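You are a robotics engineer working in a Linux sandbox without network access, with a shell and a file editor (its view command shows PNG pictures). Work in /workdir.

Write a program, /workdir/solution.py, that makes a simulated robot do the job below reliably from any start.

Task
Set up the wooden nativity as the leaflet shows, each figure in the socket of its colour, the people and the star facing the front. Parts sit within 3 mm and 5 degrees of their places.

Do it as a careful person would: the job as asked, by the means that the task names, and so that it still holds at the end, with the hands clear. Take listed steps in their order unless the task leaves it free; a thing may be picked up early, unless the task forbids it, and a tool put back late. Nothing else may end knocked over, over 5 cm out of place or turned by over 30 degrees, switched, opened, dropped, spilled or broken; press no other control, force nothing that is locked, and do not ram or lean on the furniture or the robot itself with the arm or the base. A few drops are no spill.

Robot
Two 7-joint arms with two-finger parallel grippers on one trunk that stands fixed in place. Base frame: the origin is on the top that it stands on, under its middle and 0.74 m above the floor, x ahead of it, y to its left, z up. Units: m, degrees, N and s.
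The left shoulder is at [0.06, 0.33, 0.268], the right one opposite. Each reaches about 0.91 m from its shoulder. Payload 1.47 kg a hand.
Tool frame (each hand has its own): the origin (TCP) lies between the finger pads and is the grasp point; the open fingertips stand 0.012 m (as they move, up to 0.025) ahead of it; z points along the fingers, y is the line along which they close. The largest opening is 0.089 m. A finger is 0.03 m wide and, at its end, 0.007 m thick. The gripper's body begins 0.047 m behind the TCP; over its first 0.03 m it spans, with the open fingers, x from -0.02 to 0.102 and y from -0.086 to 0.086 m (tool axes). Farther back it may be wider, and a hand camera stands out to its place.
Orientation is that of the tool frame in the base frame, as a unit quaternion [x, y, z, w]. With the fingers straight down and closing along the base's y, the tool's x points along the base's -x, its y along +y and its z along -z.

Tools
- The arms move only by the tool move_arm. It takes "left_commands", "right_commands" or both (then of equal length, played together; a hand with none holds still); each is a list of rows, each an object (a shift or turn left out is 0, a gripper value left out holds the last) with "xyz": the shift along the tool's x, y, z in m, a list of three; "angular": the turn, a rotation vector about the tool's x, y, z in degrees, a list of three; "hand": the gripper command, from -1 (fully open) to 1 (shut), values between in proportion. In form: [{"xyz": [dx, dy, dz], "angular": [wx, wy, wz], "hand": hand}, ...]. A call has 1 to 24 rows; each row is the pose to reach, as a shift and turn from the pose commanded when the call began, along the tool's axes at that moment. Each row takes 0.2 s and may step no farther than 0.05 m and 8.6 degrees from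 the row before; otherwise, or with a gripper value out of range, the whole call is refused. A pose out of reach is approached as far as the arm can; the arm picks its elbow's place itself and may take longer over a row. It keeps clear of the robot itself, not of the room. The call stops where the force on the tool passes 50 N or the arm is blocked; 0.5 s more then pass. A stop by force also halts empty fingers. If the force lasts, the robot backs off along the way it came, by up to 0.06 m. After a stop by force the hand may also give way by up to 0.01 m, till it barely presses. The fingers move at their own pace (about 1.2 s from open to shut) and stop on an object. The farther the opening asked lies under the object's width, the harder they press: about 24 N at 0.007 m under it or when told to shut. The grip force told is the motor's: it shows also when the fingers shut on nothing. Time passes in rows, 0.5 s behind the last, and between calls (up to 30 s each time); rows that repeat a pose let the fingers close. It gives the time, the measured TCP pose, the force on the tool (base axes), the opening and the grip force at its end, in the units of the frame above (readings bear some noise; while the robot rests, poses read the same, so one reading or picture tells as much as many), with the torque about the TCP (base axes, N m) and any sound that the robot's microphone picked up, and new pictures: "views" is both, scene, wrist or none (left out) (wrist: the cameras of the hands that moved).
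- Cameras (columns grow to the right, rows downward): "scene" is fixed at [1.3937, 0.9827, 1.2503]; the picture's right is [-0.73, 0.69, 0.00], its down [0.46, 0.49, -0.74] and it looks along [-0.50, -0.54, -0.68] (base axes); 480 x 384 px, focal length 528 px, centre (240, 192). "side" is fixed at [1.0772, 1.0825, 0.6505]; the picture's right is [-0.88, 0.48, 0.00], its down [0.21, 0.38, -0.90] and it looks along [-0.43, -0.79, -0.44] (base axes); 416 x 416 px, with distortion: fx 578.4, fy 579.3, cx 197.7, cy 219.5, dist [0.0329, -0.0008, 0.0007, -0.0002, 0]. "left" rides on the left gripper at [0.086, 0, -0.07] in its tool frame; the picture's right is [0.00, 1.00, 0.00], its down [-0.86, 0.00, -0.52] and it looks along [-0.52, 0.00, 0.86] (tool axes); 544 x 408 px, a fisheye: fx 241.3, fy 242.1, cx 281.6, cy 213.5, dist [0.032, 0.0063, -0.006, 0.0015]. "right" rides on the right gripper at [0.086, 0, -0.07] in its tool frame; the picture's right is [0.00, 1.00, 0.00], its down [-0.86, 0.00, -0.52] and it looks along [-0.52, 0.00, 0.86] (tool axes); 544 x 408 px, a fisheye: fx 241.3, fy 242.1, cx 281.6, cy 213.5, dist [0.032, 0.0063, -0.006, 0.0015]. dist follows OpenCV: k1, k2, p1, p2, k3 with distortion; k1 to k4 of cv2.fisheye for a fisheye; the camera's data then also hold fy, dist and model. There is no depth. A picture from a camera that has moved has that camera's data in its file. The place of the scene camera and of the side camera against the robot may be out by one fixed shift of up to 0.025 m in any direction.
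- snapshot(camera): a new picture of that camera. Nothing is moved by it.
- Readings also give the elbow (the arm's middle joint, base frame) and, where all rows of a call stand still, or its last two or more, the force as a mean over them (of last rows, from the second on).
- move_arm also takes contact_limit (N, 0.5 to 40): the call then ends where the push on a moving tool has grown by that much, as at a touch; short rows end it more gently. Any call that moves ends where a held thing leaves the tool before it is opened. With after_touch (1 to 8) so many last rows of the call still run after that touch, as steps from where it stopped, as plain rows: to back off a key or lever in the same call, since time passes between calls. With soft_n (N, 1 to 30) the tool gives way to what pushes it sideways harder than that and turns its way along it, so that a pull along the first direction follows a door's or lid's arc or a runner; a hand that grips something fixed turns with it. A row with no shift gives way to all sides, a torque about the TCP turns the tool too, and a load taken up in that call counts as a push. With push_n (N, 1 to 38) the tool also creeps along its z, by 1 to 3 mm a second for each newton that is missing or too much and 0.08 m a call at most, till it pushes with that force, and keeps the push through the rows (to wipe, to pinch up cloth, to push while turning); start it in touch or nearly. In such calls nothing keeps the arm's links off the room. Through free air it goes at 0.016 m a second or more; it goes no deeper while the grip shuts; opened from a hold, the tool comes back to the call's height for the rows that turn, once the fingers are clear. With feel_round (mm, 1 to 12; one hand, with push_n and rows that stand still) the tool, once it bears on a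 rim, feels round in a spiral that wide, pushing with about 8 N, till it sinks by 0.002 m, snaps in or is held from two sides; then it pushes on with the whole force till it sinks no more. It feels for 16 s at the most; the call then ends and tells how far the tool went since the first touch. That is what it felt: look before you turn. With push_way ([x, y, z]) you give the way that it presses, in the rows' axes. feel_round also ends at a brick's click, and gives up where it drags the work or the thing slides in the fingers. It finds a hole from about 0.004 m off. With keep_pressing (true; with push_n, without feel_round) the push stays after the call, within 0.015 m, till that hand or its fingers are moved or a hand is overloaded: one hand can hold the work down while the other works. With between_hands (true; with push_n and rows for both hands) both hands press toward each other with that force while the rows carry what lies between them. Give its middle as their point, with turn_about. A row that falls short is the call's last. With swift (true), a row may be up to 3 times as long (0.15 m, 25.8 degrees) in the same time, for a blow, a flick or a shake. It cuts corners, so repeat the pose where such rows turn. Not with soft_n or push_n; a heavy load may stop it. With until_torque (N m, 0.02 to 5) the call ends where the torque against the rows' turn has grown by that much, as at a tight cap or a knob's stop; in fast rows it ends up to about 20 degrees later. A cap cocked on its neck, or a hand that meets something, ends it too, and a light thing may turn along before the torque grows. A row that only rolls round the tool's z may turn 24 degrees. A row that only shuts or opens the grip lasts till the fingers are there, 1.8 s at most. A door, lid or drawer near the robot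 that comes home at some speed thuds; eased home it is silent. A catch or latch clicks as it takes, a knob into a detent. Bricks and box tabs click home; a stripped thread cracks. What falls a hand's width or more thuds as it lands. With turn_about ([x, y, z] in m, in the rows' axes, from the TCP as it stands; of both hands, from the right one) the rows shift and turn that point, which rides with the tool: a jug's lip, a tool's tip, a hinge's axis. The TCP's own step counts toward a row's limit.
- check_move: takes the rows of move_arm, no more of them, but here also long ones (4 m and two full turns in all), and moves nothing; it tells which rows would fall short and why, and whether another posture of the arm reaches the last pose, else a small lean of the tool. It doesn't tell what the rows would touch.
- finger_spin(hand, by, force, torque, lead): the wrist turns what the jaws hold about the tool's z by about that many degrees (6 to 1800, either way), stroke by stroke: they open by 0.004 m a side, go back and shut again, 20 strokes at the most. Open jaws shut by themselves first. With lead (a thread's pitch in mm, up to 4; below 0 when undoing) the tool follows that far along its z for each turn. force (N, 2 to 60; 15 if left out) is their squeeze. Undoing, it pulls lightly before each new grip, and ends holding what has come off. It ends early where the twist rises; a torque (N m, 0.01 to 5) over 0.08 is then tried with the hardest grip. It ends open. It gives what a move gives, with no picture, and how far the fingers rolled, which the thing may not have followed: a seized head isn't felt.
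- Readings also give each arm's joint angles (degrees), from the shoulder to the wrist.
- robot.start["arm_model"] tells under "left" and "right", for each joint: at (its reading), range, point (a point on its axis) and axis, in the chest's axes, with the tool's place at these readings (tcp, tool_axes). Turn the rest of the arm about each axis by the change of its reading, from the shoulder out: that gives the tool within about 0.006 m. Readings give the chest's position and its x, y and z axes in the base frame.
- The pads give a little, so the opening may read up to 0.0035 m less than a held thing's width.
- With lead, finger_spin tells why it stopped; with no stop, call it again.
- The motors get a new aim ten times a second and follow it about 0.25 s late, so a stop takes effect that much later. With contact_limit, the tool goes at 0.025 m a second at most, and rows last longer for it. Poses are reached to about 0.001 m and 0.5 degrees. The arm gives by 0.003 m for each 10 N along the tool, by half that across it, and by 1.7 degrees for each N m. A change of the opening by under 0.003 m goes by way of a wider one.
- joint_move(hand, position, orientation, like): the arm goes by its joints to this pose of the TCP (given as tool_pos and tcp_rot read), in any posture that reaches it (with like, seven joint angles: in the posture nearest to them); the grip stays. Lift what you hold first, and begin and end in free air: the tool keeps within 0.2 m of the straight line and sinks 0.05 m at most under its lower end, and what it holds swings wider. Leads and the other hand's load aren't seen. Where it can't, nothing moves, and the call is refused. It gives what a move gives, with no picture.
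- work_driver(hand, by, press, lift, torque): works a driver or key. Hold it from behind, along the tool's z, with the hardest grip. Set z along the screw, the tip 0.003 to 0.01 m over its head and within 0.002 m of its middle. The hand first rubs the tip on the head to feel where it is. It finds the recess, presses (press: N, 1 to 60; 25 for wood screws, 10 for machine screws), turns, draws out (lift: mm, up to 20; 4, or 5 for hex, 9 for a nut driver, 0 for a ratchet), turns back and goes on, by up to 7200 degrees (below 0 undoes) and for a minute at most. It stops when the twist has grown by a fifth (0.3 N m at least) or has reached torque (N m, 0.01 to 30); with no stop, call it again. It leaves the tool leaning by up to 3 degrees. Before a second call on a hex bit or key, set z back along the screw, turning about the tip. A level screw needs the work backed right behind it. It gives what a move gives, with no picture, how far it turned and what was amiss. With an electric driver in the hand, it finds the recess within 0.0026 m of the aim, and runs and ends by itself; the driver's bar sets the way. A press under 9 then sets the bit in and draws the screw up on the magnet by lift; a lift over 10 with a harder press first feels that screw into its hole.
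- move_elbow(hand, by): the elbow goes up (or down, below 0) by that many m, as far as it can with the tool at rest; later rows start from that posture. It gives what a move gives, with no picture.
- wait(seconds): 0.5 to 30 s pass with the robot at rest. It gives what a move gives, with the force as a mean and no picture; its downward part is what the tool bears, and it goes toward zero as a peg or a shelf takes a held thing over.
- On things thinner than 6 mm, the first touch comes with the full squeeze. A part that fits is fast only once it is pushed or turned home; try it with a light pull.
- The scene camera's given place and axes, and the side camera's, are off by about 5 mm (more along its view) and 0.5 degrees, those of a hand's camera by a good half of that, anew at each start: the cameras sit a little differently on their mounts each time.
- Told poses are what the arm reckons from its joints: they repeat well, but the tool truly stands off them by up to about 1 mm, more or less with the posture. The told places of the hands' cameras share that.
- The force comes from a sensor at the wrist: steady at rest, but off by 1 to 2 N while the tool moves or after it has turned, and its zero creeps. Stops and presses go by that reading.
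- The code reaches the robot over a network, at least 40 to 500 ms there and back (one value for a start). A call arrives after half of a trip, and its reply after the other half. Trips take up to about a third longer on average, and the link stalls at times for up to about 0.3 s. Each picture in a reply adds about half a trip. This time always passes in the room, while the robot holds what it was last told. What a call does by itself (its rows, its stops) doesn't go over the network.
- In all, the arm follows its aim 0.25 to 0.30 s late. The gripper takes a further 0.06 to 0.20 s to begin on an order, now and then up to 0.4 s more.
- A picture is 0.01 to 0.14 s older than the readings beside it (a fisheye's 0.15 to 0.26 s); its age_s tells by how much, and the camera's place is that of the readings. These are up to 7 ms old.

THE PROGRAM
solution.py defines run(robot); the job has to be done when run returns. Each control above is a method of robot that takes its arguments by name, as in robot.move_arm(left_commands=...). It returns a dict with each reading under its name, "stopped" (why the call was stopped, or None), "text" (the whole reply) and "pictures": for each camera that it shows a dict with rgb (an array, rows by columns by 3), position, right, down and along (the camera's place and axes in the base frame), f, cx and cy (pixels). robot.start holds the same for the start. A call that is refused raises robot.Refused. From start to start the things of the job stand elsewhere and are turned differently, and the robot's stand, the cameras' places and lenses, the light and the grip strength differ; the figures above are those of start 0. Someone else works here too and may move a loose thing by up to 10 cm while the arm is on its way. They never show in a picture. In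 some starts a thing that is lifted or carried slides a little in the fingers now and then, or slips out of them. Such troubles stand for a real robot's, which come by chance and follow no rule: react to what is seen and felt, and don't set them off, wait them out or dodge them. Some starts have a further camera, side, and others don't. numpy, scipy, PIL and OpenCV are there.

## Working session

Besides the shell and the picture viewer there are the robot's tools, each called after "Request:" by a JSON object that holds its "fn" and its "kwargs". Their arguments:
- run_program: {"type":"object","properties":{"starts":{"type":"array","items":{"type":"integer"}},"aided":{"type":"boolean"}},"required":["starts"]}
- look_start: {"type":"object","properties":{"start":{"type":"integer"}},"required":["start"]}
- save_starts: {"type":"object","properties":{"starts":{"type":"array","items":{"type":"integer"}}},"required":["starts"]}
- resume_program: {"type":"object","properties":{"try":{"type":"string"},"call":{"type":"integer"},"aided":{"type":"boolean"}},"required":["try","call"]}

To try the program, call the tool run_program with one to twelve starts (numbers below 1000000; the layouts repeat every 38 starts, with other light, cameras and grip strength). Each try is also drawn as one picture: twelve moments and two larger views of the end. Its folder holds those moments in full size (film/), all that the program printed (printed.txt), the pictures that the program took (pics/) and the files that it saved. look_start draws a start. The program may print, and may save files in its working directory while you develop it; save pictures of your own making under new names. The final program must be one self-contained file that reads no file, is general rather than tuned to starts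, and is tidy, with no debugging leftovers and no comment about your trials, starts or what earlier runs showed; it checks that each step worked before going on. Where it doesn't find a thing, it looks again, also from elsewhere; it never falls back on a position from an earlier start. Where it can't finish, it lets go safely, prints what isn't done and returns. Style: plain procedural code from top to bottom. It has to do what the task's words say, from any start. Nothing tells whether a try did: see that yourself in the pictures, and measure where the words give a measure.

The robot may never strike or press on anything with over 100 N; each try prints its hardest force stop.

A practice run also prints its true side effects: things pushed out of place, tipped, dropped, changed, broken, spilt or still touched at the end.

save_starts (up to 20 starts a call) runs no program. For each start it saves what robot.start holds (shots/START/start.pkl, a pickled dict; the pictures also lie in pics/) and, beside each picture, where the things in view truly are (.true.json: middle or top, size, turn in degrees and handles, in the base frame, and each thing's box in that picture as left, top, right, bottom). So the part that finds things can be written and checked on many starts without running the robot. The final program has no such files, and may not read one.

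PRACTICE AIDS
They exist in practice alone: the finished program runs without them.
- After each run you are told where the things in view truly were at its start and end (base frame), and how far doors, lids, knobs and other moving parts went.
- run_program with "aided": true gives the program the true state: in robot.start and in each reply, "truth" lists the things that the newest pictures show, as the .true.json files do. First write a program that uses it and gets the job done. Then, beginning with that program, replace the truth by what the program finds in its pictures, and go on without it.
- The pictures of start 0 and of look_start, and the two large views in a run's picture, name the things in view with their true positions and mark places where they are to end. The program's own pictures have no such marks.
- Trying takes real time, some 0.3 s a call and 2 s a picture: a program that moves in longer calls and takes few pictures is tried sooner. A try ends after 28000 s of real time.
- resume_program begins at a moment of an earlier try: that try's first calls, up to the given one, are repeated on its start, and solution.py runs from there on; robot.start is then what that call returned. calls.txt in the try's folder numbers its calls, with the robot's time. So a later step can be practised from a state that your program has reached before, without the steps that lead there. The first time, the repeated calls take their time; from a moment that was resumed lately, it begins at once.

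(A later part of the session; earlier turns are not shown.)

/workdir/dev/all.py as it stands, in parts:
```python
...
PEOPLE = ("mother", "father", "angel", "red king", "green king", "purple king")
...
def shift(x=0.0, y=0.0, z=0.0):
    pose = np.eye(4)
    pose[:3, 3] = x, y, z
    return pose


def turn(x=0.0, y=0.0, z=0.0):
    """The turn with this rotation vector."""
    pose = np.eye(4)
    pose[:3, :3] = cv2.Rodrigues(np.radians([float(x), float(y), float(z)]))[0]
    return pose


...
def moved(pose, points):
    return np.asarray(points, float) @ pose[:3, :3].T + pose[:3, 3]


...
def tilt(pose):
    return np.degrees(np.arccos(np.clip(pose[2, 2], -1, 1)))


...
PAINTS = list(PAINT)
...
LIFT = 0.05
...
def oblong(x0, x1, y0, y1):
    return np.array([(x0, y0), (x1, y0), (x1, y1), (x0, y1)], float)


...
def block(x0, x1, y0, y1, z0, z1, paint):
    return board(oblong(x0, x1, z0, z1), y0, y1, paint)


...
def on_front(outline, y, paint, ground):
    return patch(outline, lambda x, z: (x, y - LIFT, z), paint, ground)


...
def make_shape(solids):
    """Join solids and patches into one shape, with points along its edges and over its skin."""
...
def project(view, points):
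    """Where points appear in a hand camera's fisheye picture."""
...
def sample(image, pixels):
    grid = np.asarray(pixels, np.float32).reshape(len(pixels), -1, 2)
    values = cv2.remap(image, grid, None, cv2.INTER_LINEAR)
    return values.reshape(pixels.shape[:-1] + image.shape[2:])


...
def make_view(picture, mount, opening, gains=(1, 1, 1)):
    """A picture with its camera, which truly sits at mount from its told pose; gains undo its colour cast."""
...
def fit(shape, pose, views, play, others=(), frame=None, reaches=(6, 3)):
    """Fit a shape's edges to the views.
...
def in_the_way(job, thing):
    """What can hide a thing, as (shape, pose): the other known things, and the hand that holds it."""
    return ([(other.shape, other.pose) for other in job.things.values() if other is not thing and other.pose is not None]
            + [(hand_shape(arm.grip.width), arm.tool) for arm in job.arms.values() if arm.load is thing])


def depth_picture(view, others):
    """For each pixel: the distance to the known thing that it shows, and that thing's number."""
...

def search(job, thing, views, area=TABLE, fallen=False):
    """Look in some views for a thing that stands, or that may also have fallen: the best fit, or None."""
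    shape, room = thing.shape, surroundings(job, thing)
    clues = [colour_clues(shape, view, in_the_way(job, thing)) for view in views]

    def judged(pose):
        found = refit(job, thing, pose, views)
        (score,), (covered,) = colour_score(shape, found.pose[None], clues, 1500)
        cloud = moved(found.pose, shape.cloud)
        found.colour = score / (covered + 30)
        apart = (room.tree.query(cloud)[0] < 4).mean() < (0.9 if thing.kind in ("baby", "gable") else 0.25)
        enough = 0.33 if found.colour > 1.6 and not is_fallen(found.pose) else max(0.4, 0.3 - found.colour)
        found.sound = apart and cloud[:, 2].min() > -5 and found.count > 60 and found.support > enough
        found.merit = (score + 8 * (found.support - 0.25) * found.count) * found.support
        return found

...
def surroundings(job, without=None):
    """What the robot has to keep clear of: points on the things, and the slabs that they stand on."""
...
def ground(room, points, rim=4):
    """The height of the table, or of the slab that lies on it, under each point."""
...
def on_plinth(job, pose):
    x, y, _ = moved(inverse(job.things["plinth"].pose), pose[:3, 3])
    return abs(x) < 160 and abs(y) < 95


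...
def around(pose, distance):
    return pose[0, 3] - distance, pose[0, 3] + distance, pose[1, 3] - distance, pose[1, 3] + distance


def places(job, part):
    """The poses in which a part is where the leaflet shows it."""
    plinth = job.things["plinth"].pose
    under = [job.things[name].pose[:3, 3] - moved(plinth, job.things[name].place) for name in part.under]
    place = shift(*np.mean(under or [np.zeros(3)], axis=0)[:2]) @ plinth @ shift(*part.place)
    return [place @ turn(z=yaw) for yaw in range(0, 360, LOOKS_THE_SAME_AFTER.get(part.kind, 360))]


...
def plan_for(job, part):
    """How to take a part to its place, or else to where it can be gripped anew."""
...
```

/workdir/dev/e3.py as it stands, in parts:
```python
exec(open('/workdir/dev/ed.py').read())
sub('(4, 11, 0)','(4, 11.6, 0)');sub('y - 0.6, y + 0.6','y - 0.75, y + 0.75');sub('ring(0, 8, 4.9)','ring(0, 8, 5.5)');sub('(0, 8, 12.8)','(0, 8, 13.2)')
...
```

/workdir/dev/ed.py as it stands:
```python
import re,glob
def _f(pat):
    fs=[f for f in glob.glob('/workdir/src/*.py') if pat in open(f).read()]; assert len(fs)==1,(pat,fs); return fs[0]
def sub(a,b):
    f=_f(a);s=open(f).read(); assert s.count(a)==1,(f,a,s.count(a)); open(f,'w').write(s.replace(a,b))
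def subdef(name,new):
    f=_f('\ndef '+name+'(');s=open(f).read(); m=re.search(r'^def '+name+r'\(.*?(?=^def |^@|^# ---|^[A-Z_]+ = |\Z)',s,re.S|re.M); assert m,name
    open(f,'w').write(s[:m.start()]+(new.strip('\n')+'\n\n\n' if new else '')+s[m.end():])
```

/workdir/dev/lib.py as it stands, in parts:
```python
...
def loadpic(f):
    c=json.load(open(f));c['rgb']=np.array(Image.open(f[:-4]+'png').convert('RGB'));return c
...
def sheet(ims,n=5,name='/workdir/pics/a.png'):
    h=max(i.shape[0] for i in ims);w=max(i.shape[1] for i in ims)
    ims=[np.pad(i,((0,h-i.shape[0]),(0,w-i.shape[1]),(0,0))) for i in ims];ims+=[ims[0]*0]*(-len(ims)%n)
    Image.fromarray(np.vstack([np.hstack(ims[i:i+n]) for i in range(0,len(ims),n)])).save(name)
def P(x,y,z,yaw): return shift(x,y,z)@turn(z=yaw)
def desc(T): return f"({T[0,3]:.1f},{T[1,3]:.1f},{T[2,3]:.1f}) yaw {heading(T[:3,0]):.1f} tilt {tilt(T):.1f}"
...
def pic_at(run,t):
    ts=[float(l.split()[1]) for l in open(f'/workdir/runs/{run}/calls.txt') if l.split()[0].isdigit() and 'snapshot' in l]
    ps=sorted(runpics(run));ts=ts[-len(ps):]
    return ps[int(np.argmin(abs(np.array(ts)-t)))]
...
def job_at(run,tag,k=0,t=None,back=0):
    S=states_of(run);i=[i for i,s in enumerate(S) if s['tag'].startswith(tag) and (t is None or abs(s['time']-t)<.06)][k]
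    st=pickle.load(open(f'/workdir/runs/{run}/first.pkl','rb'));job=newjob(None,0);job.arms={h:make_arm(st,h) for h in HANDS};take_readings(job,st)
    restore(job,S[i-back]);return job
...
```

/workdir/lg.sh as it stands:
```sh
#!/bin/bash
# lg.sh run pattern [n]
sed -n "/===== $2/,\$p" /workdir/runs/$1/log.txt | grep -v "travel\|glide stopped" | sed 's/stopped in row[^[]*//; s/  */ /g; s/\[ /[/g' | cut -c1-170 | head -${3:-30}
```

```bash
cd /workdir && sed -n '1,36p' src/20_shapes.py; grep -n "^def " src/20_shapes.py; sed -n '/^def make_shape/,/^def /p;/^def wall/,/^def star/p' src/20_shapes.py; sed -n '/^def all_shapes/,$p' src/20_shapes.py
```

```text
# ---------------------------------------------------------------- shapes

# How each paint looks in the shade, in the light, and where it glints.
PAINT = {
    "blue": [(12, 20, 32), (22, 62, 118), (70, 100, 145)],
    "green": [(10, 14, 0), (30, 80, 25), (80, 105, 60)],
    "purple": [(28, 12, 20), (80, 42, 100), (115, 80, 125)],
    "red": [(45, 4, 0), (150, 18, 3), (185, 95, 82)],
    "brown": [(16, 5, 0), (90, 50, 6), (150, 112, 82)],
    "white": [(80, 62, 40), (188, 187, 182), (215, 205, 188)],
    "cream": [(85, 65, 34), (160, 146, 118), (192, 183, 162)],
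    "grey": [(32, 27, 18), (100, 97, 88), (145, 142, 138)],
    "orange": [(55, 20, 0), (175, 85, 15), (200, 135, 92)],
    "pink": [(100, 58, 45), (170, 120, 112), (200, 163, 158)],
    "gold": [(68, 40, 0), (175, 130, 12), (205, 175, 110)],
    "skin": [(66, 34, 6), (155, 105, 50), (185, 140, 100)],
    "black": [(8, 4, 2), (25, 20, 15), (60, 50, 40)],
    "straw": [(100, 70, 4), (190, 152, 72), (215, 185, 135)],
    "hay": [(90, 66, 20), (180, 155, 85), (195, 175, 125)],
    "night": [(6, 8, 14), (20, 30, 50), (45, 48, 62)],
    "hill": [(19, 10, 8), (55, 35, 35), (70, 52, 52)],
    "peg": [(80, 50, 18), (160, 130, 85), (200, 180, 145)],
    "sand": [(85, 67, 32), (168, 148, 104), (196, 182, 148)],
    "hole": [(8, 3, 0), (60, 30, 20), (100, 85, 60)],
    "paper": [(70, 60, 46), (165, 159, 149), (204, 198, 189)],
    "wood": [(85, 58, 24), (168, 131, 88), (216, 187, 153)],
    "tray": [(80, 57, 28), (168, 143, 104), (210, 196, 172)],
    "tiles": [(85, 70, 55), (155, 141, 124), (200, 189, 176)]}
SHEEN = (235, 222, 208)
GROUNDS = ("wood", "tray", "tiles", "paper", "sand", "straw")
LIT = (np.array(list(PAINT.values()))[:, 1] / 255) ** 2.2 + 0.005
LIT_PLINTH = np.array([186, 168, 131]) / 255
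PAINTS = list(PAINT)
SPACING = 1.0
LIFT = 0.05
LEAFLET_LEAN = 30
39:def ring(x, y, radius, count=20):
44:def oblong(x0, x1, y0, y1):
48:def cut_into_triangles(outline):
64:def lathe(profile, paint, at=(0, 0, 0), sides=24):
76:def ball(radius, at, paint):
81:def board(outline, y0, y1, paint):
92:def block(x0, x1, y0, y1, z0, z1, paint):
96:def patch(outline, place, paint, ground):
103:def on_front(outline, y, paint, ground):
107:def on_top(outline, z, paint, ground):
111:def on_round(outline, radius, paint, ground):
115:def mirrored(solid, factors):
119:def make_shape(solids):
173:def person(robe, trim, extras):
184:def king(robe, trim):
189:def angel():
195:def animal(back, eye, paint, facing):
205:def manger():
212:def baby():
225:def fence():
232:def wall():
243:def post():
249:def roof():
256:def gable():
267:def star():
273:def sockets_of_plinth():
281:def plinth():
288:def rack():
293:def leaflet():
298:def all_shapes():
def make_shape(solids):
    """Join solids and patches into one shape, with points along its edges and over its skin."""
    corners, paints, flat, sides = [], [], [], {}
    for number, solid in enumerate(solids):
        for triangle, paint, ground in solid:
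            keys = [tuple(corner) for corner in np.round(triangle, 3).tolist()]
            if len(set(keys)) == 3:
                for i in range(3):
                    key = (number, ground) + tuple(sorted((keys[i - 1], keys[i])))
                    sides.setdefault(key, []).append(len(corners))
                corners.append(triangle)
                paints.append(PAINTS.index(paint))
                flat.append(ground is not None)
    corners, paints, flat = np.array(corners, float), np.array(paints), np.array(flat)
    spans = np.cross(corners[:, 1] - corners[:, 0], corners[:, 2] - corners[:, 0])
    normals, areas = unit(spans), np.linalg.norm(spans, axis=1) / 2

    ends = np.array([key[2:] for key in sides])
    faces = np.array([(pair[0], pair[-1]) for pair in sides.values()])
    beside = paints[faces]
    beside[:, 1] = [PAINTS.index(key[1]) if len(pair) == 1 and key[1] else paints[pair[-1]]
                    for key, pair in sides.items()]
    bend = (normals[faces[:, 0]] * normals[faces[:, 1]]).sum(1)
    real = (beside[:, 0] != beside[:, 1]) | ((bend < 0.9999) & ~flat[faces[:, 0]])
    lengths = np.linalg.norm(ends[:, 1] - ends[:, 0], axis=1)
    counts = np.ceil(lengths / SPACING).astype(int) * real
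    edge = np.repeat(np.arange(len(ends)), counts)
    along = np.concatenate([(np.arange(n) + 0.5) / n for n in counts if n])[:, None]
    edges = Record(points=ends[edge, 0] * (1 - along) + ends[edge, 1] * along,
                   ways=unit(ends[edge, 1] - ends[edge, 0]), faces=faces[edge],
                   paints=beside[edge], sharp=bend[edge] < 0.6, flat=flat[faces[edge, 0]],
                   lengths=lengths[edge] / counts[edge])

    random = np.random.default_rng(0)
    weights = areas * ~flat
    face = random.choice(len(areas), int(np.clip(weights.sum() / 12, 400, 1500)),
                         p=weights / weights.sum())
    points = np.einsum("ij,ijk->ik", random.dirichlet([1, 1, 1], len(face)), corners[face])
    skin = Record(points=points, normals=normals[face], paints=paints[face], area=weights.sum())
    for i in np.flatnonzero(flat):
        a, b, c = corners[i]
        u, v, height = np.linalg.solve(np.c_[b - a, c - a, normals[i]], (points - a).T)
        skin.paints[(u > 0) & (v > 0) & (u + v < 1) & (abs(height) < 1)] = paints[i]

    cloud = np.r_[corners.reshape(-1, 3), edges.points, points]
    low, high = cloud.min(0), cloud.max(0)
    middle, radius = (low + high) / 2, np.linalg.norm(high - low) / 2
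    cloud = cloud[np.argsort(-np.linalg.norm((cloud - middle) / (high - low), axis=1))]
    cells = np.round((cloud - middle) / max(6, radius / 14))
    return Record(corners=corners, normals=normals, solid=corners[~flat], edges=edges, skin=skin,
                  cloud=cloud[np.unique(cells, axis=0, return_index=True)[1]],
                  low=low, high=high, middle=middle, radius=radius)


def person(robe, trim, extras):
def wall():
    hills = [(-79, 30), (79, 30), (79, 44), (66, 56), (48, 42), (13, 73), (-19, 40), (-47, 64)]
    return make_shape([
        block(-80, 80, -4, 4, 0, 98, "white"),
        on_front(oblong(-79, 79, 13, 97), -4, "night", "white"),
        on_front(hills, -4 - LIFT, "hill", "night"),
        on_front(oblong(-79, 79, 13, 30), -4 - LIFT, "green", "green"),
        on_front([(-55, 55.5), (-37, 55.5), (-47, 64.5)], -4 - 2 * LIFT, "white", "night"),
        on_front([(4, 63), (13, 65), (25, 62), (13, 73.5)], -4 - 2 * LIFT, "white", "night")])


def post():
    return make_shape([lathe(
        [(0, 0), (7.3, 0), (8, 0.8), (8, 22), (6.5, 26), (8, 32), (8, 79), (6.5, 85), (8, 89),
         (8, 98), (3, 98), (3, 114.5), (2, 116), (0, 116)], ["red"] * 10 + ["peg"] * 3)])


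def roof():
    holes = [on_top(ring(x, -33, 3.6), 6, "hole", "straw") for x in (-72, 72)]
    under = [patch(ring(x, -33, 3.6), lambda u, v: (u, -66 - v, -LIFT), "hole", "straw")
             for x in (-72, 72)]
    return make_shape([block(-98, 98, -47, 47, 0, 6, "straw")] + holes + under)


def gable():
    solids = [block(-84, 84, -9, 9, 0, 8, "red"),
              board([(-62, 8), (62, 8), (62, 12), (9, 42), (-9, 42), (-62, 12)], -7, 7, "white"),
              lathe([(0, 42), (2.8, 42), (2.8, 51.5), (1.8, 53), (0, 53)], "peg")]
    solids += [on_top(ring(x, 0, 4), 8, "hole", "red") for x in (-72, 72)]
    for x, paint in ((-31, "red"), (0, "blue"), (31, "red")):
        solids.append(on_front(ring(x, 16, 5.8, 12), -7, paint, "white"))
        solids += [on_front(ring(x + leaf, 16, 3, 4), -7, "green", "white") for leaf in (-9, 9)]
    return make_shape(solids)


def star():
def all_shapes():
    hat = [(0, 60), (12, 60), (12, 62), (7, 62), (6.3, 67), (0, 67)]
    cap = [(0, 57), (9.2, 57), (7.9, 63), (2, 70), (0, 70)]
    return {
        "plinth": plinth(), "leaflet": leaflet(), "rack": rack(),
        "manger": manger(), "baby": baby(),
        "mother": person("blue", "white", [lathe(hat, "white")]),
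        "father": person("brown", "gold", [lathe(cap, "red")]), "angel": angel(),
        "red king": king("red", "gold"), "green king": king("green", "white"),
        "purple king": king("purple", "gold"),
        "ox": animal([(14.6, 26), (22.5, 27), (25.3, 32), (23.7, 36), (20.3, 42), (23.2, 49),
                      (17.5, 44), (14.6, 44.7), (10.6, 48), (10.6, 42), (2.7, 43.2), (-17, 39.4),
                      (-20.5, 33.4)], (19, 35.8), "orange", 1),
        "donkey": animal([(14, 33), (17, 37.2), (23.6, 34), (26.2, 38.4), (18.6, 48.2), (18.7, 56),
                          (15, 49), (13.5, 49.5), (11, 55), (10.4, 45), (4.5, 37.7), (-16, 37.5),
                          (-19.5, 32.2)], (19.2, 42.7), "grey", -1),
        "llama": animal([(15, 31.3), (16.2, 54), (23.3, 55.3), (24, 59.2), (16.5, 63.8),
                         (15.2, 70.5), (13, 63.2), (9.7, 61.3), (7.7, 38.4), (-15, 37.3),
                         (-20, 40.4), (-19, 26.3)], (17.2, 59.3), "cream", 1),
        "fence": fence(), "wall": wall(), "post": post(), "roof": roof(), "gable": gable(),
        "star": star()}
```

```bash
cd /workdir && grep "search gable" runs/028_start189/log.txt | head -2; ./lg.sh 028_start189 "gable 0" 60 | grep -v "plinth\| free " | head -32; sed -n '/^def tint_numbers/,/^def hidden/p' src/30_vision.py
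```

```text
  83.0 search gable [313.05 -22.74   0.  ] -72.1 0.0 sup 0.55 520.95 col 0.03 plain 28.58
  83.0 search gable [312.75 -22.05  -0.  ] -72.14 0.0 sup 0.55 529.15 col 0.02 plain 28.65
 690.8 ===== gable 0
 695.3 see gable [-2.9 1.62 0. ] [-0. 0. 0.38] sup 0.32 101 plain 0.0 rival 0.66
 707.9 search gable [318.91 -49.58 0. ] -71.71 0.0 sup 0.54 268.25 col 0.04 plain 2.01
 716.7 see gable [-2.01 -2.87 -0. ] [0. 0. -2.36] sup 0.31 105 plain 0.0 rival 0.35
 725.5 see gable [0.96 -1.75 -0. ] [-0. 0. 1.4] sup 0.46 192 plain 2.17 rival 0.63
 729.6 see gable [1.96 1.01 -0. ] [-0. -0. 0.01] sup 0.55 208 plain 1.22 rival 0.65
 736.1 see gable [-0.98 -2.44 -0. ] [0. -0. -0.11] sup 0.49 88 plain 0.0 rival 0.68
 743.0 see gable [-0.62 -3.67 0. ] [0. -0. -1.5] sup 0.23 79 plain 0.0 rival 0.35
 748.2 see gable [-0.72 -0.35 -0. ] [-0. 0. 1.83] sup 0.39 232 plain 12.7 rival 0.64
 748.2 off gable 216.4 161.62
 748.2 plan right final 5.6 [-0. 0. 69.66] [0. -0. -1.] [0.71 0.71 0. ] 165 7.8374023 [1.45 0. ]
 755.1 see gable [0.21 -2.38 -0. ] [-0. -0. 1.02] sup 0.49 170 plain 0.55 rival 0.65
 755.1 TROUBLE gable it is no longer where it was
 755.1 ===== gable 1
 761.1 see gable [0.8 -2.59 0. ] [0. 0. -0.19] sup 0.21 95 plain 0.0 rival 0.3
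 778.1 search gable [319.1 -50.37 0. ] 108.04 0.0 sup 0.61 223.65 col 0.06 plain 0.0
 785.9 see gable [2.75 -1.06 -0. ] [0. 0. 179.54] sup 0.49 252 plain 0.48 rival 0.5
 791.2 see gable [-1.79 -1.9 0. ] [0. 0. -0.87] sup 0.25 90 plain 0.0 rival 0.28
 798.4 see gable [-1.01 -1.47 -0. ] [0. -0. 0.19] sup 0.45 90 plain 0.0 rival 0.68
 804.8 see gable [-0.61 -0.46 -0. ] [-0. -0. -179.82] sup 0.49 176 plain 0.3 rival 0.62
 808.9 see gable [0.72 -0.56 -0. ] [-0. -0. -178.48] sup 0.46 201 plain 0.42 rival 0.59
 817.5 see gable [-2.77 -0.11 -0. ] [-0. 0. -1.64] sup 0.29 107 plain 0.0 rival 0.34
 817.5 off gable 216.41 18.14
 817.5 plan right final 5.6 [0. -0. 69.66] [-0. 0. -1.] [-0. -1. 0.] 77 5.532832 [0.46 0. ]
 827.2 see gable [1.18 0.76 0. ] [0. -0. -0.05] sup 0.48 318 plain 0.58 rival 0.51
 833.2 shut 0.0 1.06 -0.34 [0.2 -0.3 0.4]
 834.4 TROUBLE gable the fingers did not get hold of it
 834.4 ===== gable 2
 838.3 see gable [-0.45 0.04 0. ] [-0. -0. -0.17] sup 0.45 333 plain 7.4 rival 0.48
 849.8 search gable [320.99 -55.75 8. ] 108.09 0.0 sup 0.42 285.75 col 0.11 plain 0.0
 857.5 see gable [1.61 0.67 -0. ] [0. -0. -179.62] sup 0.49 285 plain 31.62 rival 0.39
 857.5 off gable 211.06 161.44
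def tint_numbers(rgb):
    """Each colour's cell in a table of brightness, redness and yellowness."""
    red, green, blue = np.moveaxis(np.sqrt(np.clip(rgb, 0, 1) + 0.02), -1, 0)
    cells = ((red + green + blue) / 3 * 16, (red - green + 0.24) / 0.012, (green - blue + 0.24) / 0.02)
    return np.ravel_multi_index([cell.astype(int) for cell in cells], TINTS, mode="clip")


def tint_shares(tints):
    counts = np.bincount(tints, minlength=np.prod(TINTS)).reshape(TINTS)
    return gaussian_filter(counts.astype(np.float32) / len(tints), 0.6).ravel()


@functools.cache
def paint_shares():
    """For each paint, how often it shows each tint under changing light."""
    random, count = np.random.default_rng(0), 60000
    blends = random.dirichlet([0.6, 0.8, 0.5, 0.08], count)
    gains = np.exp(random.normal(0, 0.08, (count, 1)) + random.normal(0, 0.012, (count, 3)))
    grain = random.normal(0, 1.5, (count, 3))
    return np.array([tint_shares(tint_numbers((blends @ (looks + [SHEEN]) * gains + grain) / 255))
                     for looks in PAINT.values()])


def make_view(picture, mount, opening, gains=(1, 1, 1)):
    """A picture with its camera, which truly sits at mount from its told pose; gains undo its colour cast."""
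    told = shift(*np.array(picture["position"]) * 1000)
    axes = np.c_[picture["right"], picture["down"], picture["along"]]
    told[:3, :3] = Rotation.from_matrix(axes).as_matrix()
    rgb = np.asarray(picture["rgb"], np.float32) * np.float32(gains) / 255
    view = Record(picture=picture, told=told, pose=told @ mount, rgb=rgb, light=cv2.GaussianBlur(rgb ** 2.2, (0, 0), 0.6),
                  focal=np.array([picture["f"], picture["fy"]]), dist=np.array(picture["dist"]),
                  centre=np.array([picture["cx"], picture["cy"]]) - 0.5)
    rows, columns = np.indices(rgb.shape[:2])
    clear = np.hypot(columns - view.centre[0], rows - view.centre[1]) < 1.11 * view.focal[0]
    clear = np.pad(clear[4:-4, 4:-4], 4).astype(np.uint8)
    steps = np.array(list(itertools.product(np.linspace(-1, 1, 5), repeat=3)))
    for middle, half in zip(*hand_boxes(opening)):
        if abs(middle[0]) < 10:
            outline = project(view, moved(view.pose @ inverse(CAMERA), middle + half * steps))
            outline = cv2.convexHull(outline.astype(np.int32))
            cv2.fillConvexPoly(clear, outline, 0)
    view.clear = cv2.erode(clear, np.ones((5, 5), np.uint8)) > 0
    view.tints = tint_numbers(rgb)
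    down, right = np.gradient(np.log(view.light + 0.01), axis=(0, 1))
    ways = (down - 1j * right) ** 2  # Squared, so that a line has one value whichever way it runs.
    view.lines = gaussian_filter(view.clear * ways.sum(2) / (abs(ways).sum(2) + 0.03), 0.8)
    return view


def hidden(eye, points, triangles, slack=0.6):
```

```bash
cd /workdir && cat > /tmp/p.py <<'E'
import glob,re,collections
import numpy as np
D=collections.defaultdict(list)
for f in sorted(glob.glob('/workdir/runs/02[0-9]*/log.txt')):
    last={}
    for l in open(f):
        if '=====' in l: break
        m=re.search(r'search ([a-z ]+) \[(.*?)\] \S+ \S+ sup (\S+) (\S+) col (\S+)',l)
        if m: last[m[1]]=(float(m[5]),float(m[3]),f[14:-8].replace('_start',':'))
    for k,v in last.items(): D[k.split()[-1]].append(v)
for k,v in D.items(): v.sort();print(k,len(v),'median',v[len(v)//2][0],v[:5])
E
python3 /tmp/p.py; cat dev/sv.py
```

```text
roof 29 median 1.74 [(0.87, 0.61, '027:178'), (0.9, 0.62, '023:164'), (1.04, 0.61, '028:186'), (1.2, 0.54, '023:161'), (1.2, 0.63, '028:189')]
wall 29 median 1.47 [(0.98, 0.62, '027:178'), (1.02, 0.62, '028:189'), (1.16, 0.62, '027:208'), (1.26, 0.61, '028:186'), (1.33, 0.63, '023:164')]
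post 58 median 1.55 [(0.78, 0.78, '023:161'), (0.81, 0.76, '025:167'), (0.87, 0.77, '028:189'), (0.87, 0.79, '023:159'), (0.92, 0.77, '028:186')]
fence 58 median 1.97 [(1.58, 0.61, '028:189'), (1.63, 0.63, '028:183'), (1.66, 0.56, '025:171'), (1.7, 0.62, '023:161'), (1.7, 0.67, '023:164')]
gable 29 median 0.31 [(0.02, 0.55, '028:189'), (0.12, 0.81, '027:176'), (0.19, 0.6, '025:171'), (0.19, 0.69, '023:164'), (0.2, 0.6, '028:186')]
mother 29 median 0.73 [(0.39, 0.6, '028:189'), (0.42, 0.61, '025:201'), (0.44, 0.6, '023:164'), (0.48, 0.58, '025:175'), (0.51, 0.65, '027:177')]
king 87 median 1.13 [(0.61, 0.51, '027:208'), (0.72, 0.56, '023:164'), (0.79, 0.56, '020:67'), (0.8, 0.49, '025:175'), (0.8, 0.52, '028:189')]
father 29 median 1.54 [(1.04, 0.61, '028:188'), (1.12, 0.61, '020:46'), (1.17, 0.53, '023:163'), (1.17, 0.63, '020:68'), (1.21, 0.6, '025:174')]
ox 29 median 1.76 [(1.63, 0.6, '023:164'), (1.65, 0.59, '028:189'), (1.67, 0.58, '027:208'), (1.67, 0.59, '023:165'), (1.67, 0.62, '027:178')]
donkey 29 median 1.07 [(0.39, 0.62, '027:178'), (0.51, 0.6, '023:165'), (0.51, 0.6, '028:189'), (0.58, 0.58, '027:208'), (0.67, 0.61, '023:164')]
angel 29 median 0.32 [(-0.07, 0.62, '023:164'), (0.06, 0.6, '028:189'), (0.08, 0.66, '028:186'), (0.08, 0.68, '025:201'), (0.08, 0.7, '027:178')]
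llama 29 median 0.22 [(-0.09, 0.61, '023:165'), (0.05, 0.57, '028:189'), (0.08, 0.6, '027:208'), (0.09, 0.61, '023:164'), (0.09, 0.66, '028:188')]
manger 29 median 1.85 [(0.98, 0.5, '025:171'), (1.43, 0.57, '028:184'), (1.51, 0.65, '023:161'), (1.55, 0.57, '023:162'), (1.61, 0.61, '027:208')]
baby 29 median 1.81 [(1.28, 0.52, '023:164'), (1.33, 0.58, '025:201'), (1.38, 0.61, '027:178'), (1.42, 0.51, '028:189'), (1.46, 0.57, '023:161')]
star 29 median 2.05 [(1.45, 0.64, '025:175'), (1.62, 0.69, '025:201'), (1.66, 0.66, '020:68'), (1.68, 0.65, '025:174'), (1.79, 0.7, '027:177')]
exec(open('/workdir/dev/lib.py').read())
# sv.py RUN... : replay the survey from recorded pictures
def replay(run):
    s=int(run.split('start')[1]);st=pickle.load(open(f'/workdir/runs/{run}/first.pkl','rb'))
    job=newjob(None,0);job.arms={h:make_arm(st,h) for h in HANDS};take_readings(job,st)
    pics={h:[loadpic(f) for c,hh,f in sorted(runpics(run))[:26] if hh==h] for h in HANDS}
    def look_from(job,arm,poses):
        out=[]
        for T in poses:
            C=T@CAMERA;p=min(pics[arm.hand],key=lambda p:np.linalg.norm(np.array(p['position'])*1000-C[:3,3])+100*np.linalg.norm(p['along']-C[:3,2]))
            out.append(make_view(p,arm.mount,88.8,arm.gains))
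        return out
    G=globals();G['look_from']=look_from;G['make_way']=lambda *a:None
    res={}
    def spy(job,thing,views,*a,**k):
        f=search0(job,thing,views,*a,**k);res[thing.name]=(f,job.last);job.views=views;return f
    G['search']=spy;t=time.time();survey0(job);tr=truth_of(s);line=f"{run} {time.time()-t:.0f}s pl {gap(job.things['plinth'].pose,tr['plinth'][0])[0]:.1f}"
    for p in job.parts:
        f,l=res[p.name];d=min([gap(l.pose,T)[0] for T in tr.get(p.kind,[])] or [0])
        if not f or d>3.5 or l.support<.48: line+=f" | {p.name}{'' if f else ' NONE'} d{d:.0f} s{l.support:.2f} c{l.colour:.1f}"
    print(line,flush=True)
    pickle.dump(({n:t.pose for n,t in job.things.items()},[(v.picture,v.pose,[a.gains for a in job.arms.values()]) for v in job.views],{n:(l.pose,l.support,l.colour,l.count,l.plain) for n,(f,l) in res.items()}),open(f'/workdir/dev/sv_{run}.pkl','wb'))
search0=search
for r in sys.argv[1:]:
    try: replay(r)
    except RuntimeError as e: print(r,e)
```

```bash
cd /workdir && cat > /tmp/a.py <<'E'
exec(open('/workdir/dev/lib.py').read())
run='028_start185';job=job_at(run,'free',t=428.0);w=job.things['wall']
vs=[]
for t in (418,423,428):
    c,h,f=pic_at(run,t);vs.append(make_view(loadpic(f),job.arms[h].mount,88.8,job.arms[h].gains))
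T=P(400,-258,38,91)@turn(x=-70)@shift(z=-49)
for k in range(3): f=fit(w.shape,T,vs,(5,5,5,6,6,4),in_the_way(job,w),shift(400,-258,38),(10,5,3));T=f.pose
print(desc(T),f.support,f.count);pickle.dump(T,open('/tmp/T.pkl','wb'))
sk=w.shape.skin
for v in vs:
  for p in np.unique(sk.paints):
    m=(sk.paints==p)&(sk.normals[:,1]<-.9)
    print(PAINTS[p],(np.percentile(sample(v.rgb,project(v,moved(T,sk.points[m]))),[20,50,80],axis=0)*255).round().tolist())
v=vs[1];g=np.mgrid[98:0:-.25,-80:80:.25];pts=np.stack([g[1],g[0]*0-4,g[0]],-1)
im=(sample(v.rgb,project(v,moved(T,pts)))*255).clip(0,255).astype('u1')
e=w.shape.edges
im2=im.copy()
for p in e.points[e.flat]: cv2.circle(im2,(int((p[0]+80)*4),int((98-p[2])*4)),1,(255,0,0),-1)
sheet([im,im2],2)
E
timeout 300 python3 /tmp/a.py
```

```text
(446.4,-257.0,18.1) yaw 91.3 tilt 66.6 0.6329646171231371 1670.7000000000003
green [[20.0, 26.0, 2.0], [35.0, 45.0, 12.0], [83.0, 120.0, 38.0]]
white [[75.0, 63.0, 47.0], [123.0, 115.0, 111.0], [180.0, 173.0, 166.0]]
night [[3.0, 9.0, 21.0], [7.0, 20.0, 39.0], [19.0, 50.0, 96.0]]
hill [[23.0, 15.0, 18.0], [53.0, 43.0, 55.0], [83.0, 71.0, 89.0]]
green [[110.0, 143.0, 76.0], [132.0, 162.0, 105.0], [147.0, 171.0, 137.0]]
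white [[191.0, 188.0, 184.0], [211.0, 209.0, 213.0], [217.0, 216.0, 220.0]]
night [[48.0, 77.0, 126.0], [81.0, 104.0, 154.0], [96.0, 119.0, 168.0]]
hill [[110.0, 105.0, 116.0], [131.0, 120.0, 143.0], [146.0, 136.0, 160.0]]
green [[106.0, 146.0, 58.0], [109.0, 151.0, 61.0], [120.0, 155.0, 96.0]]
white [[207.0, 205.0, 199.0], [212.0, 210.0, 211.0], [215.0, 213.0, 215.0]]
night [[40.0, 81.0, 144.0], [44.0, 84.0, 148.0], [59.0, 90.0, 152.0]]
hill [[116.0, 101.0, 134.0], [123.0, 104.0, 138.0], [125.0, 108.0, 141.0]]
```

View /workdir/pics/a.png

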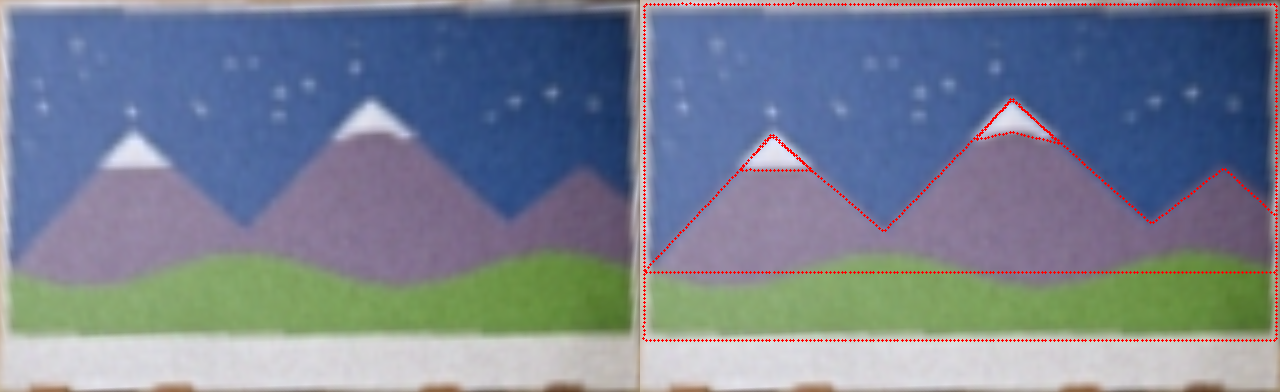

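```bash
cd /workdir && cat > /tmp/ed1.py <<'E'
exec(open('/workdir/dev/ed.py').read())
sub('''    "night": [(6, 8, 14), (20, 30, 50), (45, 48, 62)],
    "hill": [(19, 10, 8), (55, 35, 35), (70, 52, 52)],
''','''    "night": [(6, 8, 14), (20, 30, 50), (46, 86, 152)],
    "hill": [(19, 10, 8), (55, 35, 35), (125, 106, 140)],
    "grass": [(12, 16, 0), (40, 60, 16), (110, 152, 60)],
''')
subdef('wall','''
def wall():
    meadow = [(x, 30.5 + 4 * np.sin((x + 37) / 12.4)) for x in np.linspace(-78.5, 78.5, 17)]
    hills = [(78.5, 46), (66, 56), (48, 42), (13, 73), (-19, 40), (-47, 65)]
    return make_shape([
        block(-80, 80, -4, 4, 0, 98, "white"),
        on_front(oblong(-78.5, 78.5, 13.5, 96.5), -4, "night", "white"),
        on_front(meadow + hills, -4 - LIFT, "hill", "night"),
        on_front([(-78.5, 13.5), (78.5, 13.5)] + meadow[::-1], -4 - LIFT, "grass", "grass"),
        on_front([(-55, 55.5), (-37, 55.5), (-47, 65.5)], -4 - 2 * LIFT, "white", "night"),
        on_front([(4, 63), (13, 65), (25, 62), (13, 73.5)], -4 - 2 * LIFT, "white", "night")])
''')
sub('''def search(job''','''def without_leaflet(job, view):
    """A view with the leaflet blanked out, as its print shows all the parts."""
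    leaflet = job.things["leaflet"]
    return Record(**{**vars(view), "clear": view.clear & (depth_picture(view, [(leaflet.shape, leaflet.pose)])[1] < 0)})


def search(job''')
sub('''    shape, room = thing.shape, surroundings(job, thing)
    clues =''','''    shape, room, views = thing.shape, surroundings(job, thing), [without_leaflet(job, view) for view in views]
    clues =''')
sub('''        apart = (room.tree.query(cloud)[0] < 4).mean() < (0.9 if thing.kind in ("baby", "gable") else 0.25)
''','''        gaps, heights = room.tree.query(cloud)[0], cloud[:, 2] - ground(room, cloud)
        apart = (gaps < 4).mean() < (0.9 if thing.kind in ("baby", "gable") else 0.25)
        at_rest = cloud[:, 2].min() > -5 and min(gaps.min(), abs(heights).min(), cloud[:, 2].min()) < 13
''')
sub("found.sound = apart and cloud[:, 2].min() > -5 and found.count","found.sound = apart and at_rest and found.count")
E
python3 /tmp/ed1.py; cat > /tmp/a.py <<'E'
exec(open('/workdir/dev/lib.py').read())
VERB=1
run='028_start185'
for seed in range(3):
  job=job_at(run,'free',t=428.0);w=job.things['wall'];job.random=np.random.default_rng(seed)
  vs=[]
  for t in (418,423,428):
    c,h,f=pic_at(run,t);vs.append(make_view(loadpic(f),job.arms[h].mount,88.8,job.arms[h].gains))
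  t=time.time();search(job,w,vs,around(w.pose,130+w.shape.radius),fallen=True);print(time.time()-t)
E
timeout 300 python3 /tmp/a.py;  timeout 250 python3 dev/sv.py 028_start189 027_start178 028_start186
```

```text
  free [ 446.55 -257.04   18.02] 66.6 0.68 44612.1 | standing 0.23 3392.14
search wall [ 446.55 -257.04   18.02] 91.29 66.6 sup 0.68 1633.7 col 2.2 plain inf
2.9972002506256104
  free [ 446.55 -257.04   18.02] 66.6 0.68 44577.67 | standing 0.23 3266.34
search wall [ 446.55 -257.04   18.02] 91.29 66.6 sup 0.68 1634.05 col 2.2 plain inf
3.064365863800049
  free [ 446.55 -257.04   18.01] 66.59 0.68 44554.75 | standing 0.23 3505.83
search wall [ 446.55 -257.04   18.01] 91.29 66.59 sup 0.68 1634.05 col 2.2 plain inf
3.012634515762329
028_start189 72s pl 1.8 | roof NONE d1 s0.62 c1.2
027_start178 47s pl 0.9 | roof NONE d0 s0.60 c0.9
028_start186 48s pl 1.2 | roof NONE d1 s0.60 c1.1
```

```bash
cd /workdir && cat > /tmp/ed1.py <<'E'
exec(open('/workdir/dev/ed.py').read())
sub("abs(heights).min(), cloud[:, 2].min()) < 13","abs(heights).min(), cloud[:, 2].min() - thing.level) < 8")
E
python3 /tmp/ed1.py; sed -n '/^def person/,/^def wall/p;/^def star/,/^def sockets/p' src/20_shapes.py; cat > dev/ly.py <<'E'
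exec(open('/workdir/dev/lib.py').read())
# ly.py N part... : how often a plan exists for a part that lies where it may have dropped
def lying_pose(job,part,rng):
    room=surroundings(job,part);a,b=part.pose[:3,3],places(job,part)[0][:3,3]
    for _ in range(2000):
        s=np.clip(rng.uniform(-.4,1.4),0,1);c=a+s*(b-a)+rng.normal(0,22,3)
        k=part.kind
        if k in PEOPLE+('post',): R=turn(x=90)@turn(z=rng.uniform(0,360) if k!='angel' else rng.choice([180,rng.uniform(-40,40)]))
        elif k in('manger','baby'): R=[turn(x=90),turn(x=-90),turn(y=90),turn(y=-90),turn(x=180),turn(y=90)][rng.integers(6)]
        else: R=turn(x=rng.choice([90,-90]))
        T=turn(z=rng.uniform(0,360))@R@shift(*-part.shape.middle);T=shift(c[0],c[1])@T
        cl=moved(T,part.shape.cloud);g=ground(room,cl,rim=0)
        if g.max()!=ground(room,c,rim=0): continue
        T=shift(z=max(g.max(),8*(s<.3)*(c[1]>0))-cl[:,2].min())@T
        if room.tree.query(moved(T,part.shape.cloud))[0].min()>3.5: return T
if __name__=='__main__':
  runs=['027_start176','027_start178','028_start184','028_start183','027_start208']
  for name in sys.argv[2:]:
    out=[]
    for i in range(int(sys.argv[1])):
        job=job_at(runs[i%5],f'===== {name} 0');part=job.things[name];part.mishaps=1;part.pose=lying_pose(job,part,np.random.default_rng(i));t=time.time()
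        try: p=plan_for(job,part);r='B' if getattr(p,'part',part) is not part else 'F' if p.final else 'S' if tilt(p.goal)<5 else 'L'
        except RuntimeError: r=f'-{i}'+('p' if on_plinth(job,part.pose) else 't')
        out.append(r+(f'({time.time()-t:.0f}s)' if time.time()-t>10 else ''))
    print(name,*out,flush=True)
E
(timeout 560 python3 dev/ly.py 15 manger baby mother father ox donkey "left fence" > /tmp/o1 &  timeout 560 python3 dev/ly.py 15 "right post" gable star llama angel "red king" "purple king" > /tmp/o2; wait); cat /tmp/o1 /tmp/o2
```

```text
def person(robe, trim, extras):
    body = lathe([(0, 0), (11.4, 0), (12.1, 0.8), (12.1, 14.6), (12.1, 16.2), (12.1, 19.3),
                  (12.1, 21), (12.1, 34.2), (10, 42), (6, 46.3), (0, 46.3)],
                 [robe] * 3 + [trim, "black", trim] + [robe] * 4)
    eyes = [on_round(ring(x, 55.3, 1.1, 6), 9.2, "black", "skin") for x in (-3.3, 3.3)]
    bib = [(0, 23), (2.1, 23.9), (3, 26), (2.3, 28.4), (4.5, 33.7), (0, 33.71)]
    bib += [(-x, z) for x, z in bib[-2:0:-1]]
    return make_shape([body, ball(9, (0, 0, 54), "skin"), on_round(bib, 12.3, "skin", robe)]
                      + eyes + extras)


def king(robe, trim):
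    crown = [(0, 58.5), (7.5, 58.5), (9.8, 68), (0, 68)]
    return person(robe, trim, [lathe(crown, "gold", sides=8)])


def angel():
    wing = board([(3, 26), (17, 31), (19, 51), (3, 42.5)], 11, 13.5, "gold")
    halo = lathe([(0, 62.5), (8.3, 62.5), (8.3, 64.8), (0, 64.8)], "gold")
    return person("white", "gold", [wing, mirrored(wing, (-1, 1, 1)), halo])


def animal(back, eye, paint, facing):
    legs = [(-18, 12), (-11, 12), (-10, 23), (5, 23), (6, 12), (13, 12)]
    marks = [on_front(oblong(-11.6, 3.4, 25.4, 36.9), -7, "red", paint),
             on_front(oblong(-11.6, 3.4, 31.6, 33.7), -7 - LIFT, "gold", "red"),
             on_front(ring(*eye, 1, 6), -7, "black", paint)]
    solids = [block(-21, 21, -9, 9, 0, 12, "green"), board(legs + back, -7, 7, paint)]
    solids += marks + [mirrored(mark, (1, -1, 1)) for mark in marks]
    return make_shape(solids if facing > 0 else [mirrored(s, (-1, 1, 1)) for s in solids])


def manger():
    rims = [block(x, x + 2.8, -19, 19, 24, 29, "brown") for x in (-12, 9.2)]
    rims += [block(-9.2, 9.2, y, y + 2.8, 24, 29, "brown") for y in (-19, 16.2)]
    return make_shape(rims + [block(-12, 12, -19, 19, 0, 24, "brown"),
                              on_top(oblong(-9.2, 9.2, -16.2, 16.2), 24, "hay", "brown")])


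def baby():
    quarter = np.linspace(0, np.pi / 2, 4)
    profile = [(max(4 * np.sin(a), 0.1), 4 - 4 * np.cos(a)) for a in quarter]
    profile = [(0, 0)] + profile + [(radius, 14.3 - z) for radius, z in profile[::-1]] + [(0, 14.3)]
    bundle = []
    for corners, paint, _ in lathe(profile, "pink", sides=16):
        corners = moved(turn(z=11.25), corners)
        bundle.append((corners + np.sign(corners.round(6)) * (4, 11.6, 0), paint, None))
    marks = [on_top(oblong(-5, 5, y - 0.75, y + 0.75), 14.3, "red", "pink") for y in (-3, -8)]
    marks.append(on_top(ring(0, 8, 5.5), 14.3, "skin", "pink"))
    return make_shape([bundle, ball(5.1, (0, 8, 13.2), "skin")] + marks)


def fence():
    solids = [block(-28, 28, -4, 4, 0, 17.7, "brown")]
    solids += [block(x, x + 8, -4, 4, 17.7, 55.5, "brown") for x in (-28, -4, 20)]
    solids += [block(x, x + 16, -4, 4, z, z + 8, "brown") for x in (-20, 4) for z in (27, 44)]
    return make_shape(solids)


def wall():
def star():
    points = ring(0, 0, 1, 10)[:, ::-1] * (-1, 1) * np.tile([15.5, 6.7], 5)[:, None] + (0, 28.5)
    cap = lathe([(0, 0), (8.3, 0), (8.3, 13), (3, 16), (3, 21), (0, 21)], "gold")
    return make_shape([cap, board(points, -2.5, 2.5, "gold")])


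def sockets_of_plinth():
manger F F S F F S F F S S L S F F S
baby S S -2t S S L -6t(11s) S -8t L S -11t S S S
mother S -1t(13s) L -3t(15s) S S S S S S S -11t L S S
father S S S S S S S S -8t(11s) L(10s) S -11t(18s) -12t(30s) S S
ox S F S F L S S L F S F F S -13t S
donkey -0t F L F S S S S L F F F S F F
left fence L L(13s) S L S L(12s) L(16s) L S S L S S -13t S
right post S F F -3t(175s) F -5p(42s) F F F F F S F F -14p(168s)
gable -0t F S S S -5t(35s) -6p(16s) S F -9t(44s) S S S S S
```

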